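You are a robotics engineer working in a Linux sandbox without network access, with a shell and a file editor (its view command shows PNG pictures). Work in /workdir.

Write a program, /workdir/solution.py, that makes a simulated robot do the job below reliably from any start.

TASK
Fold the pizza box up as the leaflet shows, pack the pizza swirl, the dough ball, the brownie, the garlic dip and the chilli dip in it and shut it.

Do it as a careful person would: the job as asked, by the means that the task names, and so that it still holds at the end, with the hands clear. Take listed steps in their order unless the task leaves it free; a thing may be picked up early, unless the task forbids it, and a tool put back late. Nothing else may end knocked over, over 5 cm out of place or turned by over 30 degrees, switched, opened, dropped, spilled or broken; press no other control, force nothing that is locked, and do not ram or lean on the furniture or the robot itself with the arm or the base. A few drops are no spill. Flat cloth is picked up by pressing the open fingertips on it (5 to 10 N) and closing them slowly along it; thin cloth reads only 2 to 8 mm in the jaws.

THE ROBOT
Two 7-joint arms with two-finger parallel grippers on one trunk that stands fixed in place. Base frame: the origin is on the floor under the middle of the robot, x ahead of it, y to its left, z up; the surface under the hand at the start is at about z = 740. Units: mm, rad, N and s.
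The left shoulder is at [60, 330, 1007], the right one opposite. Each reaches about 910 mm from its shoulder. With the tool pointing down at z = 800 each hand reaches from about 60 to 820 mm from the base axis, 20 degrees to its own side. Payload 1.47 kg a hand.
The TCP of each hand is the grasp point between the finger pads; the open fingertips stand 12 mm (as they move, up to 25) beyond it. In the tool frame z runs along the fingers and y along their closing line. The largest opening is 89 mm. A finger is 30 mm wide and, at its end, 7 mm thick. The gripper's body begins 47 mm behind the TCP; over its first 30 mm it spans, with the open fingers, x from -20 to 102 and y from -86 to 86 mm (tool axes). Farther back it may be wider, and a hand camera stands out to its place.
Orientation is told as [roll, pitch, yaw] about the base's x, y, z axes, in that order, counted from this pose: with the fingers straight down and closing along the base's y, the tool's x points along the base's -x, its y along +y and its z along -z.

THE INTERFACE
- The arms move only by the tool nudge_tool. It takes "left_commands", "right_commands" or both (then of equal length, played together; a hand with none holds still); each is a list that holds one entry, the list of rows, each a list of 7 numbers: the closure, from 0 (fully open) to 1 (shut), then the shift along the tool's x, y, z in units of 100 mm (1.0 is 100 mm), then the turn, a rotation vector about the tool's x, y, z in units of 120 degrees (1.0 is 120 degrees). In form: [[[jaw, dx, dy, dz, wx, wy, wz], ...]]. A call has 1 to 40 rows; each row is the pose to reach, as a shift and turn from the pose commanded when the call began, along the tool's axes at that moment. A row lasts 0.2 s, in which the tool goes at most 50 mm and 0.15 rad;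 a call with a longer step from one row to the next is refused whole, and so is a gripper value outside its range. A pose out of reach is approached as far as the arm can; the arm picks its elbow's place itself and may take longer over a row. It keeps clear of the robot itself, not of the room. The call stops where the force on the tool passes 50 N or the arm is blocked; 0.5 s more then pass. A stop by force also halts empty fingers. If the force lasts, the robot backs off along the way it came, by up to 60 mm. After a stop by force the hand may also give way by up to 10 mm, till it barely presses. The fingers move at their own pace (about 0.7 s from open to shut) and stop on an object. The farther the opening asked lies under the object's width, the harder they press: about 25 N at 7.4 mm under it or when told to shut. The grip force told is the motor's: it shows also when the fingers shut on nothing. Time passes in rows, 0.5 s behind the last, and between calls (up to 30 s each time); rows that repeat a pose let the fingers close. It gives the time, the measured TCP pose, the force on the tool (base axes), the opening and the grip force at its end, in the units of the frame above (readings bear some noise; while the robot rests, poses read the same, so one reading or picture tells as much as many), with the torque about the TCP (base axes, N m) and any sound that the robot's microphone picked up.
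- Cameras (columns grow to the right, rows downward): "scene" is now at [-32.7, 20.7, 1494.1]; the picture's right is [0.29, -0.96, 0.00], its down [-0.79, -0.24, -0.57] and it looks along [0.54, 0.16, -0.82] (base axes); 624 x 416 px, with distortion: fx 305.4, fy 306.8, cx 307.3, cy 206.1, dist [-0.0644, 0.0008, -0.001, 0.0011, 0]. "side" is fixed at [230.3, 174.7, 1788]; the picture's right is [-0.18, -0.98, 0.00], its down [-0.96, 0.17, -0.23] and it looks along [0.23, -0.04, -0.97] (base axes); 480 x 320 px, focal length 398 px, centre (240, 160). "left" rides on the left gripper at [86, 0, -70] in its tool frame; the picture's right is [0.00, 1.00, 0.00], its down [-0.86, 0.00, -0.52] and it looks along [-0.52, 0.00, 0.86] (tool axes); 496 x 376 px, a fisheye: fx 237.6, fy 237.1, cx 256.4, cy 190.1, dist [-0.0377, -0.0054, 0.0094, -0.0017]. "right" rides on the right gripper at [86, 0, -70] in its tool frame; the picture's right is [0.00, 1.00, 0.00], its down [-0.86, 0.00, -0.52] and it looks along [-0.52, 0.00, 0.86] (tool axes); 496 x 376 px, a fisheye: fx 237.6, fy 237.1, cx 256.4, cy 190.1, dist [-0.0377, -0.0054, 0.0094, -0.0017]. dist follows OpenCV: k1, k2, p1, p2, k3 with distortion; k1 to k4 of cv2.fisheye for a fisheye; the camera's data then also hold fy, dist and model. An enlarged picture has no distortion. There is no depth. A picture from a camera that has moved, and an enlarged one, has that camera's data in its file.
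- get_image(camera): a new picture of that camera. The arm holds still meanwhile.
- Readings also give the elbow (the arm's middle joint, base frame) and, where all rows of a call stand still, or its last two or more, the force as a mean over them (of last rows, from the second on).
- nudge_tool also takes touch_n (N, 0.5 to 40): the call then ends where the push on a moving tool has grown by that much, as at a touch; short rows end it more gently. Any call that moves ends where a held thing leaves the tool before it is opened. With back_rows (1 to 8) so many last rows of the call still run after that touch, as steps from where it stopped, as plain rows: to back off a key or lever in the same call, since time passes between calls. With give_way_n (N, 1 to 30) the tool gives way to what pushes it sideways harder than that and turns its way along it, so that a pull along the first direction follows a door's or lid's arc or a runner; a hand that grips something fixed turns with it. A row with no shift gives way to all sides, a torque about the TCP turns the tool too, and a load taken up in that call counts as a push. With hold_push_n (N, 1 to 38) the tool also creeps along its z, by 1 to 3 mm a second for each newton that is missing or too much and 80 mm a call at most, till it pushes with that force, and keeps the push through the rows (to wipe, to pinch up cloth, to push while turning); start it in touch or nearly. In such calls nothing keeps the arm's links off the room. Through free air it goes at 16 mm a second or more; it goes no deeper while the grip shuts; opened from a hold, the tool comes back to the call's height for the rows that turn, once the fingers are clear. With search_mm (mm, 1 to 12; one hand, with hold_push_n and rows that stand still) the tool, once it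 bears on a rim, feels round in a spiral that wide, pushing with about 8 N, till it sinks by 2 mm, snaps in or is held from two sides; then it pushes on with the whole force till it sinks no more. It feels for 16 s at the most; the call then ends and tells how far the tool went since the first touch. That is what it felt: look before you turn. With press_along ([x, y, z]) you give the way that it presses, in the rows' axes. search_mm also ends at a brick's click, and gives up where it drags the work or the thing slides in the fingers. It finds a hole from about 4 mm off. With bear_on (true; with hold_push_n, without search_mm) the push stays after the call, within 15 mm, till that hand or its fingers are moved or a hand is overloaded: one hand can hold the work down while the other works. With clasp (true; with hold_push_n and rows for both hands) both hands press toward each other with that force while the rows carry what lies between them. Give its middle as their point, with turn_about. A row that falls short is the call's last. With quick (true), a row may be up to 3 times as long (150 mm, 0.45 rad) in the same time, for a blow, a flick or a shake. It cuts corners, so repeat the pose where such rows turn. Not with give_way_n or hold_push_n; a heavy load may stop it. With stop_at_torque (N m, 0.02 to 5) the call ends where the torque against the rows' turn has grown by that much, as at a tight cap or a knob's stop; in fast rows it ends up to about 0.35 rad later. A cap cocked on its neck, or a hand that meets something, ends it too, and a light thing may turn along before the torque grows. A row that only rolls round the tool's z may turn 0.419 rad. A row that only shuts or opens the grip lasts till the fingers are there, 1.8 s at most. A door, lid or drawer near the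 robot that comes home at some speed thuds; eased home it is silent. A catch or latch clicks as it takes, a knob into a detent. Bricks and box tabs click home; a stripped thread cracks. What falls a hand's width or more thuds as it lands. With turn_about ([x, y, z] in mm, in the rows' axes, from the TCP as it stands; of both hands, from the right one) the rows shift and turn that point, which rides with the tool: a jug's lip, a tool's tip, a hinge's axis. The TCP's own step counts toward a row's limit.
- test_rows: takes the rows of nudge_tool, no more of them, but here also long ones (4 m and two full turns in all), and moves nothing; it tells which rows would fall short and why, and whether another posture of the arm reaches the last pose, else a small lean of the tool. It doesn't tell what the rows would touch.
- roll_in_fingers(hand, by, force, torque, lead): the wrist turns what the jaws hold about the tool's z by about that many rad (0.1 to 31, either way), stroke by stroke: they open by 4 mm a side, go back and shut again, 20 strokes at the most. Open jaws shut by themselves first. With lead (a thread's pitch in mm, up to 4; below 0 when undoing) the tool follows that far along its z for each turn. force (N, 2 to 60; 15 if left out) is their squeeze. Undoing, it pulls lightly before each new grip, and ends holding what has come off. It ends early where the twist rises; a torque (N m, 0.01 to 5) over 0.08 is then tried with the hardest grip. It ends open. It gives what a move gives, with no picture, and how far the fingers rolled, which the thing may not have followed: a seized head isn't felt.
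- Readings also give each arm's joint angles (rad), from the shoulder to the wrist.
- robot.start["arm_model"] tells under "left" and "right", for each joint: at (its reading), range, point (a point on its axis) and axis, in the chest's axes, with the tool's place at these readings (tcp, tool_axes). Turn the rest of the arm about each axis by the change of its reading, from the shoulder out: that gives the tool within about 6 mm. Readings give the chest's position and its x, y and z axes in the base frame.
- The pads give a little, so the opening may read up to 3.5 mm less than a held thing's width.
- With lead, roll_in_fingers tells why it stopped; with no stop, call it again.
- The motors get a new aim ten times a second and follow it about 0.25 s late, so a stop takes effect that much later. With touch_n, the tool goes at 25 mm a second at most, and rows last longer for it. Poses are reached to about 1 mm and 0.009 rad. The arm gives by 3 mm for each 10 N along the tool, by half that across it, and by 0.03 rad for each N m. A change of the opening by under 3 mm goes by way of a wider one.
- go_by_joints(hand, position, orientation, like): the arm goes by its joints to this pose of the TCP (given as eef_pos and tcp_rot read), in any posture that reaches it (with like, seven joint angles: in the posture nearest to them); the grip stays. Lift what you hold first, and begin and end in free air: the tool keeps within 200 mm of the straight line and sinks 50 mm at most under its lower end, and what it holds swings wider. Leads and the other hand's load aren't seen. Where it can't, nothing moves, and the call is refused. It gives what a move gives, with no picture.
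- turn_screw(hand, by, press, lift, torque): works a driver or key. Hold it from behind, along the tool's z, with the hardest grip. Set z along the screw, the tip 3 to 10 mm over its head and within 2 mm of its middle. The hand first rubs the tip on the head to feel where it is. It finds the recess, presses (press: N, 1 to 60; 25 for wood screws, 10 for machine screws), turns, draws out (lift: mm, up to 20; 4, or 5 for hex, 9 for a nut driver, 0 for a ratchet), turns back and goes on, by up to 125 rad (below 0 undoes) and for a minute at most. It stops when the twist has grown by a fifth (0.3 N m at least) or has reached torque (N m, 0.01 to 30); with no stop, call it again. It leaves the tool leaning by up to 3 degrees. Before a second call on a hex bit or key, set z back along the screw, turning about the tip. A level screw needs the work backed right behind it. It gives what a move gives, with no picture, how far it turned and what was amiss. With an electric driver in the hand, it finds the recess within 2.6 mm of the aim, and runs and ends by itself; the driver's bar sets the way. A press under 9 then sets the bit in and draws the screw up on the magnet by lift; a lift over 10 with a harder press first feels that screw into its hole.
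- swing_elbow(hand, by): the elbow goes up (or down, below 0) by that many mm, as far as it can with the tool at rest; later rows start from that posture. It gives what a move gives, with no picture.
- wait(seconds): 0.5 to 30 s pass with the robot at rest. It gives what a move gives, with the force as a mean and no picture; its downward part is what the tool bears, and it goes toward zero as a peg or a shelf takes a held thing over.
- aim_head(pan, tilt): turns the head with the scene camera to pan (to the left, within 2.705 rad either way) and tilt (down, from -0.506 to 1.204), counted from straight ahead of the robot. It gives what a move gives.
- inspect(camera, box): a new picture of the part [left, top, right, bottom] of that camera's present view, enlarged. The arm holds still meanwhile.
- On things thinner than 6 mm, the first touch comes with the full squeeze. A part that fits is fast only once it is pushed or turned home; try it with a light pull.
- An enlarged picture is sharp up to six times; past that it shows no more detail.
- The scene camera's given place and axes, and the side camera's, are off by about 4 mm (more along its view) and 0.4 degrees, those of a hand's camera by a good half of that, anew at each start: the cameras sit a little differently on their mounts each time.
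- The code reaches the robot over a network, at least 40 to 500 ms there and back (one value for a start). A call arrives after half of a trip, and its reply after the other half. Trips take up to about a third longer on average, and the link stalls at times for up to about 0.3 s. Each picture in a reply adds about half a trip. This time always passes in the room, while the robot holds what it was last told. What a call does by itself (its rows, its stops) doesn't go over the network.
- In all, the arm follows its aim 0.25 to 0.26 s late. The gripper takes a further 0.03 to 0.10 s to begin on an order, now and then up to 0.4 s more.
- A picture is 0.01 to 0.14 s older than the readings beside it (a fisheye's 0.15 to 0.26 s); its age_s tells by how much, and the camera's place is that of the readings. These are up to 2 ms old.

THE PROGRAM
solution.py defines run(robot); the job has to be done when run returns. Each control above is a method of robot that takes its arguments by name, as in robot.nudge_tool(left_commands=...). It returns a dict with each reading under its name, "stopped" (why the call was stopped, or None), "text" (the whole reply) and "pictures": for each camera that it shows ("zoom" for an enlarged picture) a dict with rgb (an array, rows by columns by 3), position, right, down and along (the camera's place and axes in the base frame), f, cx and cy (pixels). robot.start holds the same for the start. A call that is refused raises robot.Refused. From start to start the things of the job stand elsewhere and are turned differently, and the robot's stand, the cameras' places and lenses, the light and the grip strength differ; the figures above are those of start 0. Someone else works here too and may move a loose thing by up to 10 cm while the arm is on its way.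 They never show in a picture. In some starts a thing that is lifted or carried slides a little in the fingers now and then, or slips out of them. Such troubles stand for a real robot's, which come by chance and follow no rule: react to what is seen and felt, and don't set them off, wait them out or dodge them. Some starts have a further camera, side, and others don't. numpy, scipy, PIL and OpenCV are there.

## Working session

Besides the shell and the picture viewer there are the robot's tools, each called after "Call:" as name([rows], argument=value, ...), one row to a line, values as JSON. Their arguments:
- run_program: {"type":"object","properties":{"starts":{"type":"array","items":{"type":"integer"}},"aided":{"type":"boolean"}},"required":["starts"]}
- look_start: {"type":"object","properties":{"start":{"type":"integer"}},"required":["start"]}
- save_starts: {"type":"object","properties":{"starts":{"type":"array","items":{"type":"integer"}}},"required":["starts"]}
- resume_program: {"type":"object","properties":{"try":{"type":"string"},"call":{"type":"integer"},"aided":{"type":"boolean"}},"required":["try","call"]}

Start 0 reads:
t: 0.0
left_eef_pos: [259.6, 382.9, 1012.8]
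left_tcp_rot: [0.0, 0.0, 0.002]
left_contact_force: [0.1, 1.0, -0.2]
left_wrist_torque: [0.02, -0.01, 0.02]
left_width: 88.9
left_finger_force: 0.0
left_joint angles: [-0.895, -1.101, 0.387, 2.628, 0.344, 1.583, 2.433]
left_elbow: [-74.0, 134.7, 1183.0]
right_eef_pos: [455.9, 79.8, 999.1]
right_tcp_rot: [0.0, 0.0, 0.0]
right_contact_force: [-0.5, 1.1, 0.4]
right_wrist_torque: [0.02, 0.02, 0.01]
right_width: 88.6
right_finger_force: 0.1
right_joint angles: [0.747, 0.325, 0.068, 1.532, -0.023, 1.286, -2.325]
right_elbow: [165.6, -230.0, 1267.0]
chest position: [0.1, -0.3, 1007.1]
chest axes: [[1.0, 0.0004, 0.0], [-0.0004, 1.0, 0.0], [0.0, 0.0, 1.0]]
head pan, tilt: [0.291, 0.965]
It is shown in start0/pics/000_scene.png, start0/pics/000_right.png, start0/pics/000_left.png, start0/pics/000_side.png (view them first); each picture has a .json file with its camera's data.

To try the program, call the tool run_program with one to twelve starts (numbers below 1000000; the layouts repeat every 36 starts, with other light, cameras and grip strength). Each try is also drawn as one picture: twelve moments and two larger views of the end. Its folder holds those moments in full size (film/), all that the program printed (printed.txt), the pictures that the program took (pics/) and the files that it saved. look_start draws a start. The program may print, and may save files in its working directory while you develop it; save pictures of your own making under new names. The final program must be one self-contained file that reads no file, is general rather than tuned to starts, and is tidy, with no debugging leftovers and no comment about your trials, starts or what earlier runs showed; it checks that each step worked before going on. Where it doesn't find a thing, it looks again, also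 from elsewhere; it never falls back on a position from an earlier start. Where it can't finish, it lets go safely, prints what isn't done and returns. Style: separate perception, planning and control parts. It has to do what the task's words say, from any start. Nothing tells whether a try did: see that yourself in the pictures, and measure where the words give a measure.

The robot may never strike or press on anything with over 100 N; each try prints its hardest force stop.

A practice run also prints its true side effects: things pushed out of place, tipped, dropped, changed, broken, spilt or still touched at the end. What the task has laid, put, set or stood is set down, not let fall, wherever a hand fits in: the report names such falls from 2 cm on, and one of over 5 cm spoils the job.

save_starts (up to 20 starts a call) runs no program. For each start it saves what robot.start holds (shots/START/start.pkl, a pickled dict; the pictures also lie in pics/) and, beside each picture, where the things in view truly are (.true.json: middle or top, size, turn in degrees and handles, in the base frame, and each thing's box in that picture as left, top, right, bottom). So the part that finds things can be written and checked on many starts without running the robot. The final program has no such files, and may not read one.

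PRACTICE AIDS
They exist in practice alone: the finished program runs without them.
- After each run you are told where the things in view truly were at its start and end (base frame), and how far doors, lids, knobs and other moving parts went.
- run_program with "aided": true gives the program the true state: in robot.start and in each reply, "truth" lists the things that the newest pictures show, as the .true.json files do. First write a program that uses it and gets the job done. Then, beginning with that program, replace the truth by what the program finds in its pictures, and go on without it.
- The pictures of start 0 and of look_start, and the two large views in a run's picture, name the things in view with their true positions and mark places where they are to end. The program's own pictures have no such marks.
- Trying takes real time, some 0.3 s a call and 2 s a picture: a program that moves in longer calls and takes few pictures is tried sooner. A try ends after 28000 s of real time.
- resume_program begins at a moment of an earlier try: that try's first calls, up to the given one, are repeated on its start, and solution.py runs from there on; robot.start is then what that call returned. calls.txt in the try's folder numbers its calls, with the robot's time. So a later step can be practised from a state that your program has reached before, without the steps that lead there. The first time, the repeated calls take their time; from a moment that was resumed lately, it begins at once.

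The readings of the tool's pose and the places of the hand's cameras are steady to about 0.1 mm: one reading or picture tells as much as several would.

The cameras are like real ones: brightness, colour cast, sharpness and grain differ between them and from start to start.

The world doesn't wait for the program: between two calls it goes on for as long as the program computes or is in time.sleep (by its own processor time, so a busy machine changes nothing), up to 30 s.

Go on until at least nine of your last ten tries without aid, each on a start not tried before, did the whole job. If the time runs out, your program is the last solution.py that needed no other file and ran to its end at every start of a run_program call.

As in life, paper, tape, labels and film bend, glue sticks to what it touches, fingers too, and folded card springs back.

```bash
cd /workdir; ls -laR . | head -50; nproc; free -g; python3 -c "import numpy, scipy, cv2, PIL; print(numpy.__version__, scipy.__version__, cv2.__version__, PIL.__version__)"; python3 --version
```

```text
.:
total 16
drwxr-xr-x  4 agent agent 4096 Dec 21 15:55 .
drwxr-xr-x 22 root  root  4096 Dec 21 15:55 ..
drwxr-xr-x  2 agent agent 4096 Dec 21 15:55 pics
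drwxr-xr-x  3 agent agent 4096 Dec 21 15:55 start0

./pics:
total 8
drwxr-xr-x 2 agent agent 4096 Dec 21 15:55 .
drwxr-xr-x 4 agent agent 4096 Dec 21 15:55 ..

./start0:
total 12
drwxr-xr-x 3 agent agent 4096 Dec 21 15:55 .
drwxr-xr-x 4 agent agent 4096 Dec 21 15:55 ..
drwxr-xr-x 2 agent agent 4096 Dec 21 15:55 pics

./start0/pics:
total 1032
drwxr-xr-x 2 agent agent   4096 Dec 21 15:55 .
drwxr-xr-x 3 agent agent   4096 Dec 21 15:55 ..
-rw-r--r-- 1 agent agent    271 Jan  1  1970 000_left.json
-rw-r--r-- 1 agent agent 234032 Jan  1  1970 000_left.png
-rw-r--r-- 1 agent agent    270 Jan  1  1970 000_right.json
-rw-r--r-- 1 agent agent 240966 Jan  1  1970 000_right.png
-rw-r--r-- 1 agent agent    272 Jan  1  1970 000_scene.json
-rw-r--r-- 1 agent agent 333795 Jan  1  1970 000_scene.png
-rw-r--r-- 1 agent agent    196 Jan  1  1970 000_side.json
-rw-r--r-- 1 agent agent 213907 Jan  1  1970 000_side.png
2
               total        used        free      shared  buff/cache   available
Mem:               3           0           3           0           0           3
Swap:              0           0           0
2.3.5 1.16.1 4.12.0 12.3.0
Python 3.13.15
```

View /workdir/start0/pics/000_scene.png

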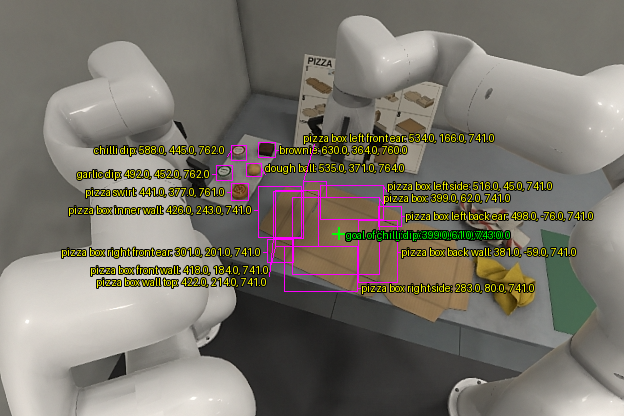

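View /workdir/start0/pics/000_right.png

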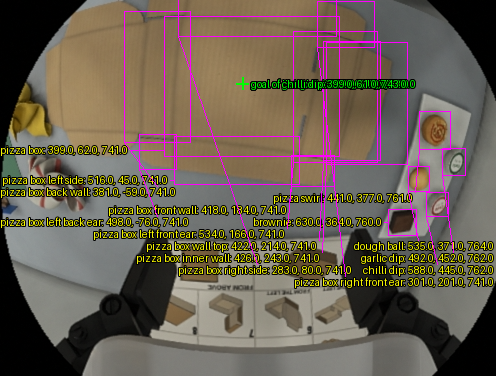

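View /workdir/start0/pics/000_left.png

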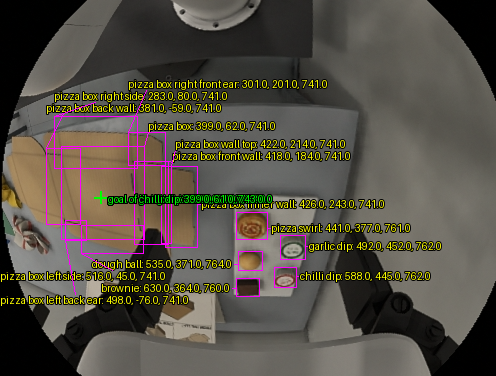

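View /workdir/start0/pics/000_side.png

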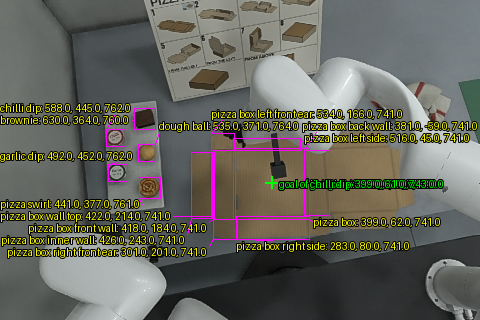

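Call:
save_starts(starts=[0,1,2,3,4,5,6,7,8,9,10,11,12,13,14,15,16,17])

```text
shots/0: start.pkl, pics/000_scene.true.json, pics/000_right.true.json, pics/000_left.true.json, pics/000_side.true.json
shots/1: start.pkl, pics/000_scene.true.json, pics/000_right.true.json, pics/000_left.true.json, pics/000_side.true.json
shots/2: start.pkl, pics/000_scene.true.json, pics/000_right.true.json, pics/000_left.true.json, pics/000_side.true.json
shots/3: start.pkl, pics/000_scene.true.json, pics/000_right.true.json, pics/000_left.true.json, pics/000_side.true.json
shots/4: start.pkl, pics/000_scene.true.json, pics/000_right.true.json, pics/000_left.true.json, pics/000_side.true.json
shots/5: start.pkl, pics/000_scene.true.json, pics/000_right.true.json, pics/000_left.true.json, pics/000_side.true.json
shots/6: start.pkl, pics/000_scene.true.json, pics/000_right.true.json, pics/000_left.true.json, pics/000_side.true.json
shots/7: start.pkl, pics/000_scene.true.json, pics/000_right.true.json, pics/000_left.true.json, pics/000_side.true.json
shots/8: start.pkl, pics/000_scene.true.json, pics/000_right.true.json, pics/000_left.true.json, pics/000_side.true.json
shots/9: start.pkl, pics/000_scene.true.json, pics/000_right.true.json, pics/000_left.true.json, pics/000_side.true.json
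shots/10: start.pkl, pics/000_scene.true.json, pics/000_right.true.json, pics/000_left.true.json, pics/000_side.true.json
shots/11: start.pkl, pics/000_scene.true.json, pics/000_right.true.json, pics/000_left.true.json, pics/000_side.true.json
shots/12: start.pkl, pics/000_scene.true.json, pics/000_right.true.json, pics/000_left.true.json, pics/000_side.true.json
shots/13: start.pkl, pics/000_scene.true.json, pics/000_right.true.json, pics/000_left.true.json, pics/000_side.true.json
shots/14: start.pkl, pics/000_scene.true.json, pics/000_right.true.json, pics/000_left.true.json, pics/000_side.true.json
shots/15: start.pkl, pics/000_scene.true.json, pics/000_right.true.json, pics/000_left.true.json, pics/000_side.true.json
shots/16: start.pkl, pics/000_scene.true.json, pics/000_right.true.json, pics/000_left.true.json, pics/000_side.true.json
shots/17: start.pkl, pics/000_scene.true.json, pics/000_right.true.json, pics/000_left.true.json, pics/000_side.true.json
```

```bash
cd /workdir; cat start0/pics/*.json; ls shots shots/0 shots/0/pics
```

```text
{"position": [175.1, 382.9, 1083.7], "right": [-0.0023, 1.0, -0.001], "down": [0.8558, 0.0025, 0.5172], "along": [0.5172, 0.0002, -0.8558], "f": 237.6, "cx": 256.4, "cy": 190.1, "fy": 237.1, "dist": [-0.0377, -0.0054, 0.0094, -0.0017], "model": "fisheye", "age_s": 0.204}{"position": [370.2, 79.6, 1069.6], "right": [-0.0019, 1.0, -0.001], "down": [0.8557, 0.0021, 0.5175], "along": [0.5175, 0.0001, -0.8557], "f": 237.6, "cx": 256.4, "cy": 190.1, "fy": 237.1, "dist": [-0.0377, -0.0054, 0.0094, -0.0017], "model": "fisheye", "age_s": 0.255}{"position": [-32.7, 20.7, 1494.1], "right": [0.2871, -0.9579, 0.0], "down": [-0.788, -0.2362, -0.5686], "along": [0.5446, 0.1633, -0.8226], "f": 305.4, "cx": 307.3, "cy": 206.1, "fy": 306.8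, "dist": [-0.0644, 0.0008, -0.001, 0.0011, 0], "model": "radial", "age_s": 0.034}{"position": [230.3, 174.7, 1788.0], "right": [-0.1798, -0.9837, 0.0], "down": [-0.9569, 0.1749, -0.2318], "along": [0.228, -0.0417, -0.9728], "f": 398.4, "cx": 240.0, "cy": 160.0, "age_s": 0.032}shots:
0
1
10
11
12
13
14
15
16
17
2
3
4
5
6
7
8
9

shots/0:
pics
start.pkl

shots/0/pics:
000_left.json
000_left.png
000_left.true.json
000_right.json
000_right.png
000_right.true.json
000_scene.json
000_scene.png
000_scene.true.json
000_side.json
000_side.png
000_side.true.json
```

```bash
cd /workdir; cat shots/0/pics/000_side.true.json; echo; python3 -c "
import pickle
s=pickle.load(open('shots/0/start.pkl','rb'))
for k,v in s.items():
    if k=='pictures':
        for c,p in v.items(): print(c,{a:(b if a!='rgb' else b.shape) for a,b in p.items()})
    else: print(k,':',v)
"
```

```text
{"time_s": 0.0, "things": [{"name": "pizza box", "centre": [399.0, 62.0, 741.0], "size": [183.0, 193.0, 3.0], "yaw": 172.0, "tilt": 0, "foot_top_z": [740.0, 743.0], "box": [233, 148, 309, 219]}, {"name": "pizza swirl", "centre": [441.0, 377.0, 761.0], "size": [53.0, 53.0, 23.0], "yaw": 86.0, "tilt": 0, "foot_top_z": [750.0, 773.0], "box": [139, 177, 160, 198]}, {"name": "pizza box inside", "top": [399.0, 61.0, 743.0], "size": [156.0, 156.0], "yaw": 172.0}, {"name": "dough ball", "centre": [535.0, 371.0, 764.0], "size": [46.0, 46.0, 29.0], "yaw": 126.0, "tilt": 0, "foot_top_z": [750.0, 779.0], "box": [138, 144, 155, 161]}, {"name": "brownie", "centre": [630.0, 364.0, 760.0], "size": [48.0, 42.0, 21.0], "yaw": 94.0, "tilt": 0, "foot_top_z": [750.0, 771.0], "box": [134, 108, 155, 129]}, {"name": "garlic dip", "centre": [492.0, 452.0, 762.0], "size": [47.0, 47.0, 24.0], "yaw": -94.0, "tilt": 0, "foot_top_z": [750.0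, 774.0], "box": [108, 164, 127, 181]}, {"name": "chilli dip", "centre": [588.0, 445.0, 762.0], "size": [47.0, 47.0, 24.0], "yaw": -74.0, "tilt": 0, "foot_top_z": [750.0, 774.0], "box": [106, 129, 125, 146]}, {"name": "pizza box left side", "centre": [516.0, 45.0, 741.0], "moves": "turns", "axis": [-0.15, -0.99, 0.0], "pivot": [490.0, 49.0, 741.0], "now": 0.0, "shut_open": [90.0, 0.0], "box": [233, 138, 300, 150]}, {"name": "pizza box front wall", "centre": [418.0, 184.0, 741.0], "moves": "turns", "axis": [0.99, -0.15, 0.0], "pivot": [414.0, 158.0, 741.0], "now": -0.0, "shut_open": [90.0, 0.0], "box": [213, 150, 235, 219]}, {"name": "pizza box left front ear", "centre": [534.0, 166.0, 741.0], "handles": [[527.0, 190.0, 741.0]], "moves": "turns", "axis": [0.99, -0.15, 0.0], "pivot": [531.0, 137.0, 741.0], "now": -0.0, "shut_open": [90.0, 0.0], "box": [211, 133, 234, 150]}, {"name": "pizza box wall top", "centre": [422.0, 214.0, 741.0], "moves": "turns", "axis": [0.99, -0.15, 0.0], "pivot": [422.0, 210.0, 741.0], "now": -0.0, "shut_open": [90.0, 0.0], "box": [211, 152, 214, 218]}, {"name": "pizza box back wall", "centre": [381.0, -59.0, 741.0], "moves": "turns", "axis": [-0.99, 0.15, 0.0], "pivot": [385.0, -33.0, 741.0], "now": -0.0, "shut_open": [90.0, 0.0], "box": [304, 150, 329, 215]}, {"name": "pizza box left back ear", "centre": [498.0, -76.0, 741.0], "handles": [[484.0, -97.0, 741.0]], "moves": "turns", "axis": [-0.99, 0.15, 0.0], "pivot": [503.0, -47.0, 741.0], "now": 0.0, "shut_open": [90.0, 0.0]}, {"name": "pizza box inner wall", "centre": [426.0, 243.0, 741.0], "handles": [[429.0, 261.0, 741.0]], "moves": "turns", "axis": [0.99, -0.15, 0.0], "pivot": [423.0, 217.0, 741.0], "now": -0.0, "shut_open": [90.0, 0.0], "box": [191, 152, 212, 218]}, {"name": "pizza box right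 side", "centre": [283.0, 80.0, 741.0], "moves": "turns", "axis": [0.15, 0.99, 0.0], "pivot": [309.0, 76.0, 741.0], "now": 0.0, "shut_open": [90.0, 0.0], "box": [236, 216, 309, 239]}, {"name": "pizza box right front ear", "centre": [301.0, 201.0, 741.0], "handles": [[308.0, 223.0, 741.0]], "moves": "turns", "axis": [0.99, -0.15, 0.0], "pivot": [296.0, 172.0, 741.0], "now": -0.0, "shut_open": [90.0, 0.0], "box": [213, 219, 237, 239]}]}
stopped : None
text : t: 0.0
left_eef_pos: [259.6, 382.9, 1012.8]
left_tcp_rot: [0.0, 0.0, 0.002]
left_contact_force: [0.1, 1.0, -0.2]
left_wrist_torque: [0.02, -0.01, 0.02]
left_width: 88.9
left_finger_force: 0.0
left_joint angles: [-0.895, -1.101, 0.387, 2.628, 0.344, 1.583, 2.433]
left_elbow: [-74.0, 134.7, 1183.0]
right_eef_pos: [455.9, 79.8, 999.1]
right_tcp_rot: [0.0, 0.0, 0.0]
right_contact_force: [-0.5, 1.1, 0.4]
right_wrist_torque: [0.02, 0.02, 0.01]
right_width: 88.6
right_finger_force: 0.1
right_joint angles: [0.747, 0.325, 0.068, 1.532, -0.023, 1.286, -2.325]
right_elbow: [165.6, -230.0, 1267.0]
chest position: [0.1, -0.3, 1007.1]
chest axes: [[1.0, 0.0004, 0.0], [-0.0004, 1.0, 0.0], [0.0, 0.0, 1.0]]
head pan, tilt: [0.291, 0.965]
t : 0.0
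left_eef_pos : [259.6, 382.9, 1012.8]
left_tcp_rot : [0.0, 0.0, 0.002]
left_contact_force : [0.1, 1.0, -0.2]
left_wrist_torque : [0.02, -0.01, 0.02]
left_width : 88.9
left_finger_force : 0.0
left_joint angles : [-0.895, -1.101, 0.387, 2.628, 0.344, 1.583, 2.433]
left_elbow : [-74.0, 134.7, 1183.0]
right_eef_pos : [455.9, 79.8, 999.1]
right_tcp_rot : [0.0, 0.0, 0.0]
right_contact_force : [-0.5, 1.1, 0.4]
right_wrist_torque : [0.02, 0.02, 0.01]
right_width : 88.6
right_finger_force : 0.1
right_joint angles : [0.747, 0.325, 0.068, 1.532, -0.023, 1.286, -2.325]
right_elbow : [165.6, -230.0, 1267.0]
chest position : [0.1, -0.3, 1007.1]
chest axes : [[1.0, 0.0004, 0.0], [-0.0004, 1.0, 0.0], [0.0, 0.0, 1.0]]
head pan, tilt : [0.291, 0.965]
scene {'position': array([ -32.7,   20.7, 1494.1]), 'right': array([ 0.2871, -0.9579,  0.    ]), 'down': array([-0.788 , -0.2362, -0.5686]), 'along': array([ 0.5446,  0.1633, -0.8226]), 'f': 305.4, 'cx': 307.3, 'cy': 206.1, 'fy': 306.8, 'dist': array([-0.0644,  0.0008, -0.001 ,  0.0011,  0.    ]), 'model': 'radial', 'age_s': 0.034, 'rgb': (416, 624, 3)}
right {'position': array([ 370.2,   79.6, 1069.6]), 'right': array([-0.0019,  1.    , -0.001 ]), 'down': array([0.8557, 0.0021, 0.5175]), 'along': array([ 5.175e-01,  1.000e-04, -8.557e-01]), 'f': 237.6, 'cx': 256.4, 'cy': 190.1, 'fy': 237.1, 'dist': array([-0.0377, -0.0054,  0.0094, -0.0017]), 'model': 'fisheye', 'age_s': 0.255, 'rgb': (376, 496, 3)}
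left {'position': array([ 175.1,  382.9, 1083.7]), 'right': array([-0.0023,  1.    , -0.001 ]), 'down': array([0.8558, 0.0025, 0.5172]), 'along': array([ 5.172e-01,  2.000e-04, -8.558e-01]), 'f': 237.6, 'cx': 256.4, 'cy': 190.1, 'fy': 237.1, 'dist': array([-0.0377, -0.0054,  0.0094, -0.0017]), 'model': 'fisheye', 'age_s': 0.204, 'rgb': (376, 496, 3)}
side {'position': array([ 230.3,  174.7, 1788. ]), 'right': array([-0.1798, -0.9837,  0.    ]), 'down': array([-0.9569,  0.1749, -0.2318]), 'along': array([ 0.228 , -0.0417, -0.9728]), 'f': 398.4, 'cx': 240.0, 'cy': 160.0, 'age_s': 0.032, 'rgb': (320, 480, 3)}
arm_model : {'left': {'at': [-0.89588, -1.10113, 0.38781, 2.62812, 0.344, 1.58232, 2.43351], 'range': [[-3.05433, 3.05433], [-2.02458, 2.05949], [-3.05433, 3.05433], [-0.05236, 3.15905], [-3.05433, 3.05433], [-1.65806, 3.10669], [-3.05433, 3.05433]], 'point': [[60.0, 330.0, 0.0], [60.0, 330.0, 0.0], [-103.2, 126.0, 132.6], [-74.0, 130.8, 175.9], [202.3, 333.4, 252.8], [202.3, 333.4, 252.8], [260.0, 382.9, 155.8]], 'axis': [[0.0, 0.0, -1.0], [-0.7808, 0.6248, 0.0], [0.5572, 0.6962, -0.4526], [-0.6159, 0.712, 0.3372], [-0.7589, -0.6511, -0.0113], [-0.6511, 0.759, -0.0001], [0.0, 0.0001, 1.0]], 'slides': [False, False, False, False, False, False, False], 'tcp': [260.0, 382.8, 6.0], 'tool_axes': [[-1.0, -0.0009, 0.0], [-0.0009, 1.0, -0.0001], [0.0, -0.0001, -1.0]]}, 'right': {'at': [0.74648, 0.32498, 0.06754, 1.5317, -0.02251, 1.28561, -2.32513], 'range': [[-3.05433, 3.05433], [-2.02458, 2.05949], [-3.05433, 3.05433], [-0.05236, 3.15905], [-3.05433, 3.05433], [-1.65806, 3.10669], [-3.05433, 3.05433]], 'point': [[60.0, -330.0, 0.0], [60.0, -330.0, 0.0], [128.7, -266.5, 277.7], [162.7, -230.2, 260.9], [403.9, 24.1, 239.0], [403.9, 24.1, 239.0], [455.9, 79.5, 142.0]], 'axis':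 [[0.0, 0.0, 1.0], [-0.6791, 0.734, 0.0], [0.2343, 0.2168, 0.9477], [-0.7245, 0.689, 0.0215], [0.6569, 0.6995, -0.2812], [-0.729, 0.6845, 0.0], [0.0001, 0.0001, -1.0]], 'slides': [False, False, False, False, False, False, False], 'tcp': [455.9, 79.5, -7.8], 'tool_axes': [[-1.0, -0.0003, -0.0001], [-0.0003, 1.0, 0.0001], [0.0001, 0.0001, -1.0]]}}
```

Call:
save_starts(starts=[18,19,20,21,22,23,24,25,26,27,28,29,30,31,32,33,34,35])

```text
shots/18: start.pkl, pics/000_scene.true.json, pics/000_right.true.json, pics/000_left.true.json, pics/000_side.true.json
shots/19: start.pkl, pics/000_scene.true.json, pics/000_right.true.json, pics/000_left.true.json, pics/000_side.true.json
shots/20: start.pkl, pics/000_scene.true.json, pics/000_right.true.json, pics/000_left.true.json, pics/000_side.true.json
shots/21: start.pkl, pics/000_scene.true.json, pics/000_right.true.json, pics/000_left.true.json, pics/000_side.true.json
shots/22: start.pkl, pics/000_scene.true.json, pics/000_right.true.json, pics/000_left.true.json, pics/000_side.true.json
shots/23: start.pkl, pics/000_scene.true.json, pics/000_right.true.json, pics/000_left.true.json, pics/000_side.true.json
shots/24: start.pkl, pics/000_scene.true.json, pics/000_right.true.json, pics/000_left.true.json, pics/000_side.true.json
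shots/25: start.pkl, pics/000_scene.true.json, pics/000_right.true.json, pics/000_left.true.json, pics/000_side.true.json
shots/26: start.pkl, pics/000_scene.true.json, pics/000_right.true.json, pics/000_left.true.json, pics/000_side.true.json
shots/27: start.pkl, pics/000_scene.true.json, pics/000_right.true.json, pics/000_left.true.json, pics/000_side.true.json
shots/28: start.pkl, pics/000_scene.true.json, pics/000_right.true.json, pics/000_left.true.json, pics/000_side.true.json
shots/29: start.pkl, pics/000_scene.true.json, pics/000_right.true.json, pics/000_left.true.json, pics/000_side.true.json
shots/30: start.pkl, pics/000_scene.true.json, pics/000_right.true.json, pics/000_left.true.json, pics/000_side.true.json
shots/31: start.pkl, pics/000_scene.true.json, pics/000_right.true.json, pics/000_left.true.json, pics/000_side.true.json
shots/32: start.pkl, pics/000_scene.true.json, pics/000_right.true.json, pics/000_left.true.json, pics/000_side.true.json
shots/33: start.pkl, pics/000_scene.true.json, pics/000_right.true.json, pics/000_left.true.json, pics/000_side.true.json
shots/34: start.pkl, pics/000_scene.true.json, pics/000_right.true.json, pics/000_left.true.json, pics/000_side.true.json
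shots/35: start.pkl, pics/000_scene.true.json, pics/000_right.true.json, pics/000_left.true.json, pics/000_side.true.json
```

```bash
cd /workdir; cat > summ.py <<'E'
import json,glob,pickle,numpy as np
for s in range(36):
    T={}
    for f in glob.glob(f'shots/{s}/pics/*.true.json'):
        for t in json.load(open(f))['things']: T[t['name']]=t
    st=pickle.load(open(f'shots/{s}/start.pkl','rb'))
    b=T.get('pizza box')
    print(s,b['centre'],b['size'],b['yaw'],T['pizza box inside']['size'],'L',st['left_eef_pos'],'R',st['right_eef_pos'],st['head pan, tilt'],list(st['pictures']))
    print('    ',[(k[:6],T[k]['centre'],T[k]['size']) for k in T if not k.startswith('pizza box')])
    if s<3: print(list(T))
E
python3 summ.py
python3 -c "
from PIL import Image
for c in ['side','scene']:
  for part in range(2):
    ims=[Image.open(f'shots/{s}/pics/000_{c}.png').resize((480,320)) for s in range(part*18,part*18+18)]
    W=Image.new('RGB',(480*4,320*5))
    for i,m in enumerate(ims): W.paste(m,(480*(i%4),320*(i//4)))
    W.save(f'sheet_{c}{part}.png')
"
```

```text
0 [399.0, 62.0, 741.0] [183.0, 193.0, 3.0] 172.0 [156.0, 156.0] L [259.6, 382.9, 1012.8] R [455.9, 79.8, 999.1] [0.291, 0.965] ['scene', 'right', 'left', 'side']
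     [('pizza ', [441.0, 377.0, 761.0], [53.0, 53.0, 23.0]), ('dough ', [535.0, 371.0, 764.0], [46.0, 46.0, 29.0]), ('browni', [630.0, 364.0, 760.0], [48.0, 42.0, 21.0]), ('garlic', [492.0, 452.0, 762.0], [47.0, 47.0, 24.0]), ('chilli', [588.0, 445.0, 762.0], [47.0, 47.0, 24.0])]
['pizza box', 'pizza swirl', 'pizza box inside', 'dough ball', 'brownie', 'garlic dip', 'chilli dip', 'pizza box left side', 'pizza box front wall', 'pizza box left front ear', 'pizza box wall top', 'pizza box back wall', 'pizza box left back ear', 'pizza box inner wall', 'pizza box right side', 'pizza box right front ear']
1 [437.0, 176.0, 741.0] [183.0, 193.0, 3.0] 177.0 [156.0, 156.0] L [373.3, 529.3, 1081.2] R [462.2, 21.4, 1040.6] [0.623, 0.935] ['scene', 'right', 'left', 'side']
     [('pizza ', [548.0, 581.0, 761.0], [53.0, 53.0, 23.0]), ('dough ', [454.0, 567.0, 764.0], [46.0, 46.0, 29.0]), ('browni', [360.0, 554.0, 760.0], [48.0, 42.0, 21.0]), ('garlic', [513.0, 497.0, 762.0], [47.0, 47.0, 24.0]), ('chilli', [418.0, 483.0, 762.0], [47.0, 47.0, 24.0]), ('white ', [460.0, 528.0, 745.0], [145.0, 300.0, 10.0])]
['pizza box', 'pizza swirl', 'pizza box inside', 'dough ball', 'brownie', 'garlic dip', 'chilli dip', 'pizza box back wall', 'pizza box left back ear', 'pizza box lid', 'pizza box left lid wing', 'pizza box right back ear', 'pizza box right lid wing', 'pizza box left side', 'white serving board', 'pizza box lid flap']
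2 [477.0, 122.0, 741.0] [183.0, 193.0, 3.0] -178.0 [156.0, 156.0] L [377.8, 517.7, 1077.7] R [462.7, 9.2, 1067.2] [0.499, 0.937] ['scene', 'right', 'left', 'side']
     [('pizza ', [456.0, 439.0, 761.0], [53.0, 53.0, 23.0]), ('dough ', [549.0, 418.0, 764.0], [46.0, 46.0, 29.0]), ('browni', [642.0, 397.0, 760.0], [48.0, 42.0, 21.0]), ('garlic', [519.0, 504.0, 762.0], [47.0, 47.0, 24.0]), ('chilli', [613.0, 483.0, 762.0], [47.0, 47.0, 24.0]), ('white ', [558.0, 457.0, 745.0], [145.0, 300.0, 10.0])]
['pizza box', 'pizza swirl', 'pizza box inside', 'dough ball', 'brownie', 'garlic dip', 'chilli dip', 'pizza box back wall', 'pizza box right back ear', 'pizza box lid', 'pizza box left back ear', 'pizza box right side', 'pizza box right lid wing', 'pizza box left side', 'pizza box left lid wing', 'white serving board']
3 [368.0, 184.0, 741.0] [183.0, 193.0, 3.0] -176.0 [156.0, 156.0] L [371.7, 553.1, 1081.4] R [385.5, 69.3, 1055.3] [0.424, 0.951] ['scene', 'right', 'left', 'side']
     [('pizza ', [434.0, 499.0, 761.0], [53.0, 53.0, 23.0]), ('dough ', [529.0, 503.0, 764.0], [46.0, 46.0, 29.0]), ('browni', [624.0, 508.0, 760.0], [48.0, 42.0, 21.0]), ('garlic', [477.0, 579.0, 762.0], [47.0, 47.0, 24.0]), ('chilli', [573.0, 584.0, 762.0], [47.0, 47.0, 24.0]), ('white ', [527.0, 543.0, 745.0], [145.0, 300.0, 10.0])]
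4 [465.0, 97.0, 741.0] [183.0, 193.0, 3.0] 147.0 [156.0, 156.0] L [326.9, 425.0, 1004.4] R [459.0, 58.2, 976.4] [0.382, 0.955] ['scene', 'right', 'left', 'side']
     [('pizza ', [481.0, 379.0, 761.0], [53.0, 53.0, 23.0]), ('dough ', [576.0, 376.0, 764.0], [46.0, 46.0, 29.0]), ('browni', [671.0, 372.0, 760.0], [48.0, 42.0, 21.0]), ('garlic', [531.0, 455.0, 762.0], [47.0, 47.0, 24.0]), ('chilli', [627.0, 452.0, 762.0], [47.0, 47.0, 24.0])]
5 [372.0, 111.0, 741.0] [183.0, 193.0, 3.0] -160.0 [156.0, 156.0] L [254.5, 386.5, 1010.6] R [383.8, 77.0, 1058.5] [0.457, 1.004] ['scene', 'right', 'left', 'side']
     [('pizza ', [406.0, 377.0, 761.0], [53.0, 53.0, 23.0]), ('dough ', [500.0, 388.0, 764.0], [46.0, 46.0, 29.0]), ('browni', [595.0, 398.0, 760.0], [48.0, 42.0, 21.0]), ('garlic', [444.0, 460.0, 762.0], [47.0, 47.0, 24.0]), ('chilli', [539.0, 471.0, 762.0], [47.0, 47.0, 24.0])]
6 [328.0, 257.0, 741.0] [183.0, 193.0, 3.0] 179.0 [156.0, 156.0] L [361.2, 552.0, 979.6] R [387.7, 55.1, 1055.8] [0.962, 1.14] ['scene', 'right', 'left', 'side']
     [('pizza ', [289.0, 506.0, 761.0], [53.0, 53.0, 23.0]), ('dough ', [384.0, 505.0, 764.0], [46.0, 46.0, 29.0]), ('browni', [479.0, 503.0, 760.0], [48.0, 42.0, 21.0]), ('garlic', [337.0, 583.0, 762.0], [47.0, 47.0, 24.0]), ('chilli', [433.0, 582.0, 762.0], [47.0, 47.0, 24.0]), ('white ', [384.0, 545.0, 745.0], [145.0, 300.0, 10.0])]
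7 [382.0, 185.0, 741.0] [183.0, 193.0, 3.0] -177.0 [156.0, 156.0] L [447.5, 463.9, 1036.9] R [459.9, 51.9, 977.6] [0.405, 0.991] ['scene', 'right', 'left', 'side']
     [('pizza ', [353.0, 442.0, 761.0], [53.0, 53.0, 23.0]), ('dough ', [448.0, 440.0, 764.0], [46.0, 46.0, 29.0]), ('browni', [543.0, 438.0, 760.0], [48.0, 42.0, 21.0]), ('garlic', [402.0, 519.0, 762.0], [47.0, 47.0, 24.0]), ('chilli', [498.0, 517.0, 762.0], [47.0, 47.0, 24.0]), ('white ', [449.0, 480.0, 745.0], [145.0, 300.0, 10.0])]
8 [447.0, 235.0, 741.0] [183.0, 193.0, 3.0] -162.0 [156.0, 156.0] L [419.5, 484.6, 1064.5] R [461.1, 41.1, 993.0] [0.592, 0.92] ['scene', 'right', 'left', 'side']
     [('pizza ', [422.0, 500.0, 761.0], [53.0, 53.0, 23.0]), ('dough ', [517.0, 507.0, 764.0], [46.0, 46.0, 29.0]), ('browni', [611.0, 513.0, 760.0], [48.0, 42.0, 21.0]), ('garlic', [464.0, 581.0, 762.0], [47.0, 47.0, 24.0]), ('chilli', [559.0, 588.0, 762.0], [47.0, 47.0, 24.0])]
9 [453.0, 91.0, 741.0] [183.0, 193.0, 3.0] 157.0 [156.0, 156.0] L [331.0, 449.6, 1013.2] R [454.0, 89.1, 992.0] [0.461, 0.99] ['scene', 'right', 'left', 'side']
     [('pizza ', [363.0, 422.0, 761.0], [53.0, 53.0, 23.0]), ('dough ', [455.0, 397.0, 764.0], [46.0, 46.0, 29.0]), ('browni', [547.0, 373.0, 760.0], [48.0, 42.0, 21.0]), ('garlic', [428.0, 485.0, 762.0], [47.0, 47.0, 24.0]), ('chilli', [521.0, 460.0, 762.0], [47.0, 47.0, 24.0]), ('white ', [465.0, 436.0, 745.0], [145.0, 300.0, 10.0])]
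10 [452.0, 175.0, 741.0] [183.0, 193.0, 3.0] -154.0 [156.0, 156.0] L [437.6, 468.3, 1059.0] R [387.1, 58.6, 1050.0] [0.394, 0.976] ['scene', 'right', 'left', 'side']
     [('pizza ', [365.0, 509.0, 761.0], [53.0, 53.0, 23.0]), ('dough ', [460.0, 507.0, 764.0], [46.0, 46.0, 29.0]), ('browni', [555.0, 504.0, 760.0], [48.0, 42.0, 21.0]), ('garlic', [413.0, 586.0, 762.0], [47.0, 47.0, 24.0]), ('chilli', [509.0, 583.0, 762.0], [47.0, 47.0, 24.0]), ('white ', [461.0, 546.0, 745.0], [145.0, 300.0, 10.0])]
11 [464.0, 122.0, 741.0] [183.0, 193.0, 3.0] 165.0 [156.0, 156.0] L [450.4, 478.1, 1010.0] R [453.8, 91.4, 992.3] [0.456, 0.948] ['scene', 'right', 'left', 'side']
     [('pizza ', [380.0, 425.0, 761.0], [53.0, 53.0, 23.0]), ('dough ', [475.0, 435.0, 764.0], [46.0, 46.0, 29.0]), ('browni', [569.0, 444.0, 760.0], [48.0, 42.0, 21.0]), ('garlic', [419.0, 507.0, 762.0], [47.0, 47.0, 24.0]), ('chilli', [515.0, 517.0, 762.0], [47.0, 47.0, 24.0]), ('white ', [471.0, 474.0, 745.0], [145.0, 300.0, 10.0])]
12 [509.0, 207.0, 741.0] [183.0, 193.0, 3.0] 144.0 [156.0, 156.0] L [332.4, 436.3, 1039.7] R [390.1, 34.6, 1054.8] [0.485, 0.904] ['scene', 'right', 'left', 'side']
     [('pizza ', [439.0, 454.0, 761.0], [53.0, 53.0, 23.0]), ('dough ', [532.0, 472.0, 764.0], [46.0, 46.0, 29.0]), ('browni', [625.0, 490.0, 760.0], [48.0, 42.0, 21.0]), ('garlic', [470.0, 539.0, 762.0], [47.0, 47.0, 24.0]), ('chilli', [564.0, 558.0, 762.0], [47.0, 47.0, 24.0])]
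13 [413.0, 51.0, 741.0] [183.0, 193.0, 3.0] 167.0 [156.0, 156.0] L [440.6, 465.2, 1025.9] R [460.9, 43.2, 1012.9] [0.351, 0.99] ['scene', 'right', 'left', 'side']
     [('pizza ', [550.0, 451.0, 761.0], [53.0, 53.0, 23.0]), ('dough ', [456.0, 468.0, 764.0], [46.0, 46.0, 29.0]), ('browni', [363.0, 486.0, 760.0], [48.0, 42.0, 21.0]), ('garlic', [489.0, 383.0, 762.0], [47.0, 47.0, 24.0]), ('chilli', [395.0, 401.0, 762.0], [47.0, 47.0, 24.0]), ('white ', [449.0, 429.0, 745.0], [145.0, 300.0, 10.0])]
14 [464.0, 190.0, 741.0] [183.0, 193.0, 3.0] 154.0 [156.0, 156.0] L [432.7, 470.3, 1081.4] R [389.6, 39.5, 1047.8] [0.469, 0.946] ['scene', 'right', 'left', 'side']
     [('pizza ', [348.0, 494.0, 761.0], [53.0, 53.0, 23.0]), ('dough ', [443.0, 483.0, 764.0], [46.0, 46.0, 29.0]), ('browni', [537.0, 472.0, 760.0], [48.0, 42.0, 21.0]), ('garlic', [404.0, 566.0, 762.0], [47.0, 47.0, 24.0]), ('chilli', [499.0, 555.0, 762.0], [47.0, 47.0, 24.0]), ('white ', [447.0, 523.0, 745.0], [145.0, 300.0, 10.0])]
15 [418.0, 288.0, 741.0] [183.0, 193.0, 3.0] -168.0 [156.0, 156.0] L [390.1, 508.6, 1063.2] R [461.9, 27.9, 1011.6] [0.75, 0.784] ['scene', 'right', 'left', 'side']
     [('pizza ', [375.0, 543.0, 761.0], [53.0, 53.0, 23.0]), ('dough ', [470.0, 546.0, 764.0], [46.0, 46.0, 29.0]), ('browni', [565.0, 548.0, 760.0], [48.0, 42.0, 21.0]), ('garlic', [420.0, 622.0, 762.0], [47.0, 47.0, 24.0]), ('chilli', [516.0, 625.0, 762.0], [47.0, 47.0, 24.0])]
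16 [450.0, 133.0, 741.0] [183.0, 193.0, 3.0] -165.0 [156.0, 156.0] L [385.3, 463.1, 1068.3] R [460.9, 42.7, 1035.9] [0.407, 0.939] ['scene', 'right', 'left', 'side']
     [('pizza ', [398.0, 457.0, 761.0], [53.0, 53.0, 23.0]), ('dough ', [492.0, 447.0, 764.0], [46.0, 46.0, 29.0]), ('browni', [587.0, 437.0, 760.0], [48.0, 42.0, 21.0]), ('garlic', [452.0, 530.0, 762.0], [47.0, 47.0, 24.0]), ('chilli', [548.0, 520.0, 762.0], [47.0, 47.0, 24.0]), ('white ', [496.0, 487.0, 745.0], [145.0, 300.0, 10.0])]
17 [371.0, 189.0, 741.0] [183.0, 193.0, 3.0] -165.0 [156.0, 156.0] L [379.6, 516.5, 1081.4] R [460.2, 49.0, 973.8] [0.883, 0.901] ['scene', 'right', 'left', 'side']
     [('pizza ', [504.0, 594.0, 761.0], [53.0, 53.0, 23.0]), ('dough ', [412.0, 571.0, 764.0], [46.0, 46.0, 29.0]), ('browni', [320.0, 548.0, 760.0], [48.0, 42.0, 21.0]), ('garlic', [478.0, 507.0, 762.0], [47.0, 47.0, 24.0]), ('chilli', [384.0, 484.0, 762.0], [47.0, 47.0, 24.0])]
18 [477.0, 170.0, 741.0] [183.0, 193.0, 3.0] -172.0 [156.0, 156.0] L [293.2, 455.5, 1018.4] R [460.2, 49.2, 974.9] [0.403, 0.859] ['scene', 'right', 'left', 'side']
     [('pizza ', [798.0, 500.0, 761.0], [53.0, 53.0, 23.0]), ('dough ', [704.0, 510.0, 764.0], [46.0, 46.0, 29.0]), ('browni', [609.0, 521.0, 760.0], [48.0, 42.0, 21.0]), ('garlic', [743.0, 427.0, 762.0], [47.0, 47.0, 24.0]), ('chilli', [647.0, 438.0, 762.0], [47.0, 47.0, 24.0])]
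19 [617.0, 192.0, 741.0] [183.0, 193.0, 3.0] 179.0 [156.0, 156.0] L [435.8, 470.0, 1037.8] R [460.0, 51.3, 995.0] [0.469, 0.831] ['scene', 'right', 'left', 'side']
     [('pizza ', [450.0, 495.0, 761.0], [53.0, 53.0, 23.0]), ('dough ', [545.0, 499.0, 764.0], [46.0, 46.0, 29.0]), ('browni', [640.0, 504.0, 760.0], [48.0, 42.0, 21.0]), ('garlic', [493.0, 575.0, 762.0], [47.0, 47.0, 24.0]), ('chilli', [589.0, 579.0, 762.0], [47.0, 47.0, 24.0]), ('white ', [543.0, 539.0, 745.0], [145.0, 300.0, 10.0])]
20 [459.0, 193.0, 741.0] [183.0, 193.0, 3.0] 171.0 [156.0, 156.0] L [376.1, 509.4, 1082.1] R [458.5, 63.0, 996.7] [0.459, 0.951] ['scene', 'right', 'left', 'side']
     [('pizza ', [331.0, 505.0, 761.0], [53.0, 53.0, 23.0]), ('dough ', [426.0, 508.0, 764.0], [46.0, 46.0, 29.0]), ('browni', [521.0, 512.0, 760.0], [48.0, 42.0, 21.0]), ('garlic', [375.0, 585.0, 762.0], [47.0, 47.0, 24.0]), ('chilli', [471.0, 588.0, 762.0], [47.0, 47.0, 24.0])]
21 [412.0, 179.0, 741.0] [183.0, 193.0, 3.0] -158.0 [156.0, 156.0] L [447.8, 491.0, 1082.2] R [457.1, 71.5, 1044.6] [0.447, 0.972] ['scene', 'right', 'left', 'side']
     [('pizza ', [345.0, 471.0, 761.0], [53.0, 53.0, 23.0]), ('dough ', [437.0, 494.0, 764.0], [46.0, 46.0, 29.0]), ('browni', [529.0, 518.0, 760.0], [48.0, 42.0, 21.0]), ('garlic', [371.0, 558.0, 762.0], [47.0, 47.0, 24.0]), ('chilli', [464.0, 582.0, 762.0], [47.0, 47.0, 24.0]), ('white ', [427.0, 533.0, 745.0], [145.0, 300.0, 10.0])]
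22 [535.0, 128.0, 741.0] [183.0, 193.0, 3.0] -176.0 [156.0, 156.0] L [290.2, 360.7, 995.5] R [460.3, 48.4, 1037.4] [0.37, 0.901] ['scene', 'right', 'left', 'side']
     [('pizza ', [416.0, 368.0, 761.0], [53.0, 53.0, 23.0]), ('dough ', [510.0, 380.0, 764.0], [46.0, 46.0, 29.0]), ('browni', [604.0, 392.0, 760.0], [48.0, 42.0, 21.0]), ('garlic', [453.0, 451.0, 762.0], [47.0, 47.0, 24.0]), ('chilli', [548.0, 464.0, 762.0], [47.0, 47.0, 24.0]), ('white ', [505.0, 420.0, 745.0], [145.0, 300.0, 10.0])]
23 [427.0, 260.0, 741.0] [183.0, 193.0, 3.0] 170.0 [156.0, 156.0] L [363.1, 493.0, 1081.5] R [460.9, 41.7, 994.1] [0.82, 0.96] ['scene', 'right', 'left', 'side']
     [('pizza ', [363.0, 545.0, 761.0], [53.0, 53.0, 23.0]), ('dough ', [456.0, 528.0, 764.0], [46.0, 46.0, 29.0]), ('browni', [550.0, 511.0, 760.0], [48.0, 42.0, 21.0]), ('garlic', [423.0, 613.0, 762.0], [47.0, 47.0, 24.0]), ('chilli', [517.0, 596.0, 762.0], [47.0, 47.0, 24.0])]
24 [484.0, 167.0, 741.0] [183.0, 193.0, 3.0] 177.0 [156.0, 156.0] L [406.8, 433.2, 1082.6] R [388.0, 53.9, 1066.5] [0.429, 0.901] ['scene', 'right', 'left', 'side']
     [('pizza ', [474.0, 462.0, 761.0], [53.0, 53.0, 23.0]), ('dough ', [569.0, 459.0, 764.0], [46.0, 46.0, 29.0]), ('browni', [664.0, 456.0, 760.0], [48.0, 42.0, 21.0]), ('garlic', [523.0, 538.0, 762.0], [47.0, 47.0, 24.0]), ('chilli', [619.0, 536.0, 762.0], [47.0, 47.0, 24.0])]
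25 [652.0, 48.0, 741.0] [183.0, 193.0, 3.0] 146.0 [156.0, 156.0] L [442.3, 463.3, 1036.2] R [501.1, -7.4, 1024.0] [0.328, 0.836] ['scene', 'right', 'left', 'side']
     [('pizza ', [769.0, 455.0, 761.0], [53.0, 53.0, 23.0]), ('dough ', [676.0, 436.0, 764.0], [46.0, 46.0, 29.0]), ('browni', [583.0, 418.0, 760.0], [48.0, 42.0, 21.0]), ('garlic', [738.0, 369.0, 762.0], [47.0, 47.0, 24.0]), ('chilli', [644.0, 350.0, 762.0], [47.0, 47.0, 24.0])]
26 [418.0, 114.0, 741.0] [183.0, 193.0, 3.0] -169.0 [156.0, 156.0] L [268.5, 411.9, 1052.8] R [456.2, 78.3, 1050.1] [0.588, 1.004] ['scene', 'right', 'left', 'side']
     [('pizza ', [321.0, 450.0, 761.0], [53.0, 53.0, 23.0]), ('dough ', [415.0, 439.0, 764.0], [46.0, 46.0, 29.0]), ('browni', [509.0, 427.0, 760.0], [48.0, 42.0, 21.0]), ('garlic', [377.0, 522.0, 762.0], [47.0, 47.0, 24.0]), ('chilli', [472.0, 510.0, 762.0], [47.0, 47.0, 24.0]), ('white ', [420.0, 478.0, 745.0], [145.0, 300.0, 10.0])]
27 [468.0, 181.0, 742.0] [183.0, 193.0, 3.0] -155.0 [156.0, 156.0] L [371.2, 496.8, 1071.6] R [386.3, 63.6, 1058.5] [0.429, 0.916] ['scene', 'right', 'left', 'side']
     [('pizza ', [454.0, 508.0, 761.0], [53.0, 53.0, 23.0]), ('dough ', [549.0, 508.0, 764.0], [46.0, 46.0, 29.0]), ('browni', [644.0, 509.0, 760.0], [48.0, 42.0, 21.0]), ('garlic', [501.0, 586.0, 762.0], [47.0, 47.0, 24.0]), ('chilli', [597.0, 587.0, 762.0], [47.0, 47.0, 24.0]), ('white ', [549.0, 548.0, 745.0], [145.0, 300.0, 10.0])]
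28 [416.0, 133.0, 741.0] [183.0, 193.0, 3.0] 163.0 [156.0, 156.0] L [402.3, 499.0, 1046.2] R [502.3, 23.8, 1001.5] [0.557, 0.878] ['scene', 'right', 'left', 'side']
     [('pizza ', [339.0, 503.0, 761.0], [53.0, 53.0, 23.0]), ('dough ', [429.0, 475.0, 764.0], [46.0, 46.0, 29.0]), ('browni', [520.0, 446.0, 760.0], [48.0, 42.0, 21.0]), ('garlic', [407.0, 563.0, 762.0], [47.0, 47.0, 24.0]), ('chilli', [498.0, 534.0, 762.0], [47.0, 47.0, 24.0]), ('white ', [441.0, 513.0, 745.0], [145.0, 300.0, 10.0])]
29 [472.0, 131.0, 741.0] [183.0, 193.0, 3.0] 148.0 [156.0, 156.0] L [435.9, 469.7, 1031.8] R [520.0, 8.8, 1041.4] [0.506, 0.967] ['scene', 'right', 'left', 'side']
     [('pizza ', [370.0, 429.0, 761.0], [53.0, 53.0, 23.0]), ('dough ', [465.0, 437.0, 764.0], [46.0, 46.0, 29.0]), ('browni', [560.0, 444.0, 760.0], [48.0, 42.0, 21.0]), ('garlic', [411.0, 511.0, 762.0], [47.0, 47.0, 24.0]), ('chilli', [507.0, 518.0, 762.0], [47.0, 47.0, 24.0]), ('white ', [462.0, 476.0, 745.0], [145.0, 300.0, 10.0])]
30 [369.0, 121.0, 741.0] [183.0, 193.0, 3.0] -162.0 [156.0, 156.0] L [288.5, 422.2, 986.0] R [514.4, 3.1, 999.9] [0.553, 1.021] ['scene', 'right', 'left', 'side']
     [('pizza ', [348.0, 445.0, 761.0], [53.0, 53.0, 23.0]), ('dough ', [443.0, 448.0, 764.0], [46.0, 46.0, 29.0]), ('browni', [538.0, 451.0, 760.0], [48.0, 42.0, 21.0]), ('garlic', [393.0, 525.0, 762.0], [47.0, 47.0, 24.0]), ('chilli', [489.0, 528.0, 762.0], [47.0, 47.0, 24.0]), ('white ', [442.0, 488.0, 745.0], [145.0, 300.0, 10.0])]
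31 [374.0, 210.0, 741.0] [183.0, 193.0, 3.0] 179.0 [156.0, 156.0] L [430.8, 501.1, 1081.5] R [384.3, 75.2, 1076.8] [0.658, 0.948] ['scene', 'right', 'left', 'side']
     [('pizza ', [424.0, 528.0, 761.0], [53.0, 53.0, 23.0]), ('dough ', [518.0, 536.0, 764.0], [46.0, 46.0, 29.0]), ('browni', [613.0, 544.0, 760.0], [48.0, 42.0, 21.0]), ('garlic', [464.0, 609.0, 762.0], [47.0, 47.0, 24.0]), ('chilli', [560.0, 617.0, 762.0], [47.0, 47.0, 24.0]), ('white ', [515.0, 576.0, 745.0], [145.0, 300.0, 10.0])]
32 [482.0, 163.0, 741.0] [183.0, 193.0, 3.0] 177.0 [156.0, 156.0] L [433.9, 471.5, 1003.3] R [533.5, 1.4, 1014.5] [0.52, 0.934] ['scene', 'right', 'left', 'side']
     [('pizza ', [474.0, 575.0, 761.0], [53.0, 53.0, 23.0]), ('dough ', [379.0, 567.0, 764.0], [46.0, 46.0, 29.0]), ('browni', [285.0, 559.0, 760.0], [48.0, 42.0, 21.0]), ('garlic', [434.0, 493.0, 762.0], [47.0, 47.0, 24.0]), ('chilli', [338.0, 486.0, 762.0], [47.0, 47.0, 24.0]), ('white ', [383.0, 527.0, 745.0], [145.0, 300.0, 10.0])]
33 [511.0, 159.0, 741.0] [183.0, 193.0, 3.0] 170.0 [156.0, 156.0] L [405.1, 518.1, 1081.6] R [462.3, 18.0, 1040.2] [0.468, 0.906] ['scene', 'right', 'left', 'side']
     [('pizza ', [442.0, 436.0, 761.0], [53.0, 53.0, 23.0]), ('dough ', [537.0, 438.0, 764.0], [46.0, 46.0, 29.0]), ('browni', [632.0, 440.0, 760.0], [48.0, 42.0, 21.0]), ('garlic', [487.0, 515.0, 762.0], [47.0, 47.0, 24.0]), ('chilli', [583.0, 517.0, 762.0], [47.0, 47.0, 24.0]), ('white ', [536.0, 478.0, 745.0], [145.0, 300.0, 10.0])]
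34 [552.0, 252.0, 741.0] [183.0, 193.0, 3.0] 155.0 [156.0, 156.0] L [413.4, 489.5, 1037.9] R [462.3, 21.5, 1050.5] [0.546, 0.876] ['scene', 'right', 'left', 'side']
     [('pizza ', [553.0, 646.0, 761.0], [53.0, 53.0, 23.0]), ('dough ', [458.0, 641.0, 764.0], [46.0, 46.0, 29.0]), ('browni', [363.0, 637.0, 760.0], [48.0, 42.0, 21.0]), ('garlic', [510.0, 566.0, 762.0], [47.0, 47.0, 24.0]), ('chilli', [414.0, 561.0, 762.0], [47.0, 47.0, 24.0]), ('white ', [460.0, 601.0, 745.0], [145.0, 300.0, 10.0])]
35 [468.0, 215.0, 741.0] [183.0, 193.0, 3.0] 163.0 [156.0, 156.0] L [363.0, 560.0, 1081.6] R [390.1, 33.8, 1067.6] [0.515, 0.909] ['scene', 'right', 'left', 'side']
     [('pizza ', [440.0, 538.0, 761.0], [53.0, 53.0, 23.0]), ('dough ', [535.0, 537.0, 764.0], [46.0, 46.0, 29.0]), ('browni', [630.0, 536.0, 760.0], [48.0, 42.0, 21.0]), ('garlic', [488.0, 616.0, 762.0], [47.0, 47.0, 24.0]), ('chilli', [584.0, 614.0, 762.0], [47.0, 47.0, 24.0]), ('white ', [535.0, 577.0, 745.0], [145.0, 300.0, 10.0])]
```

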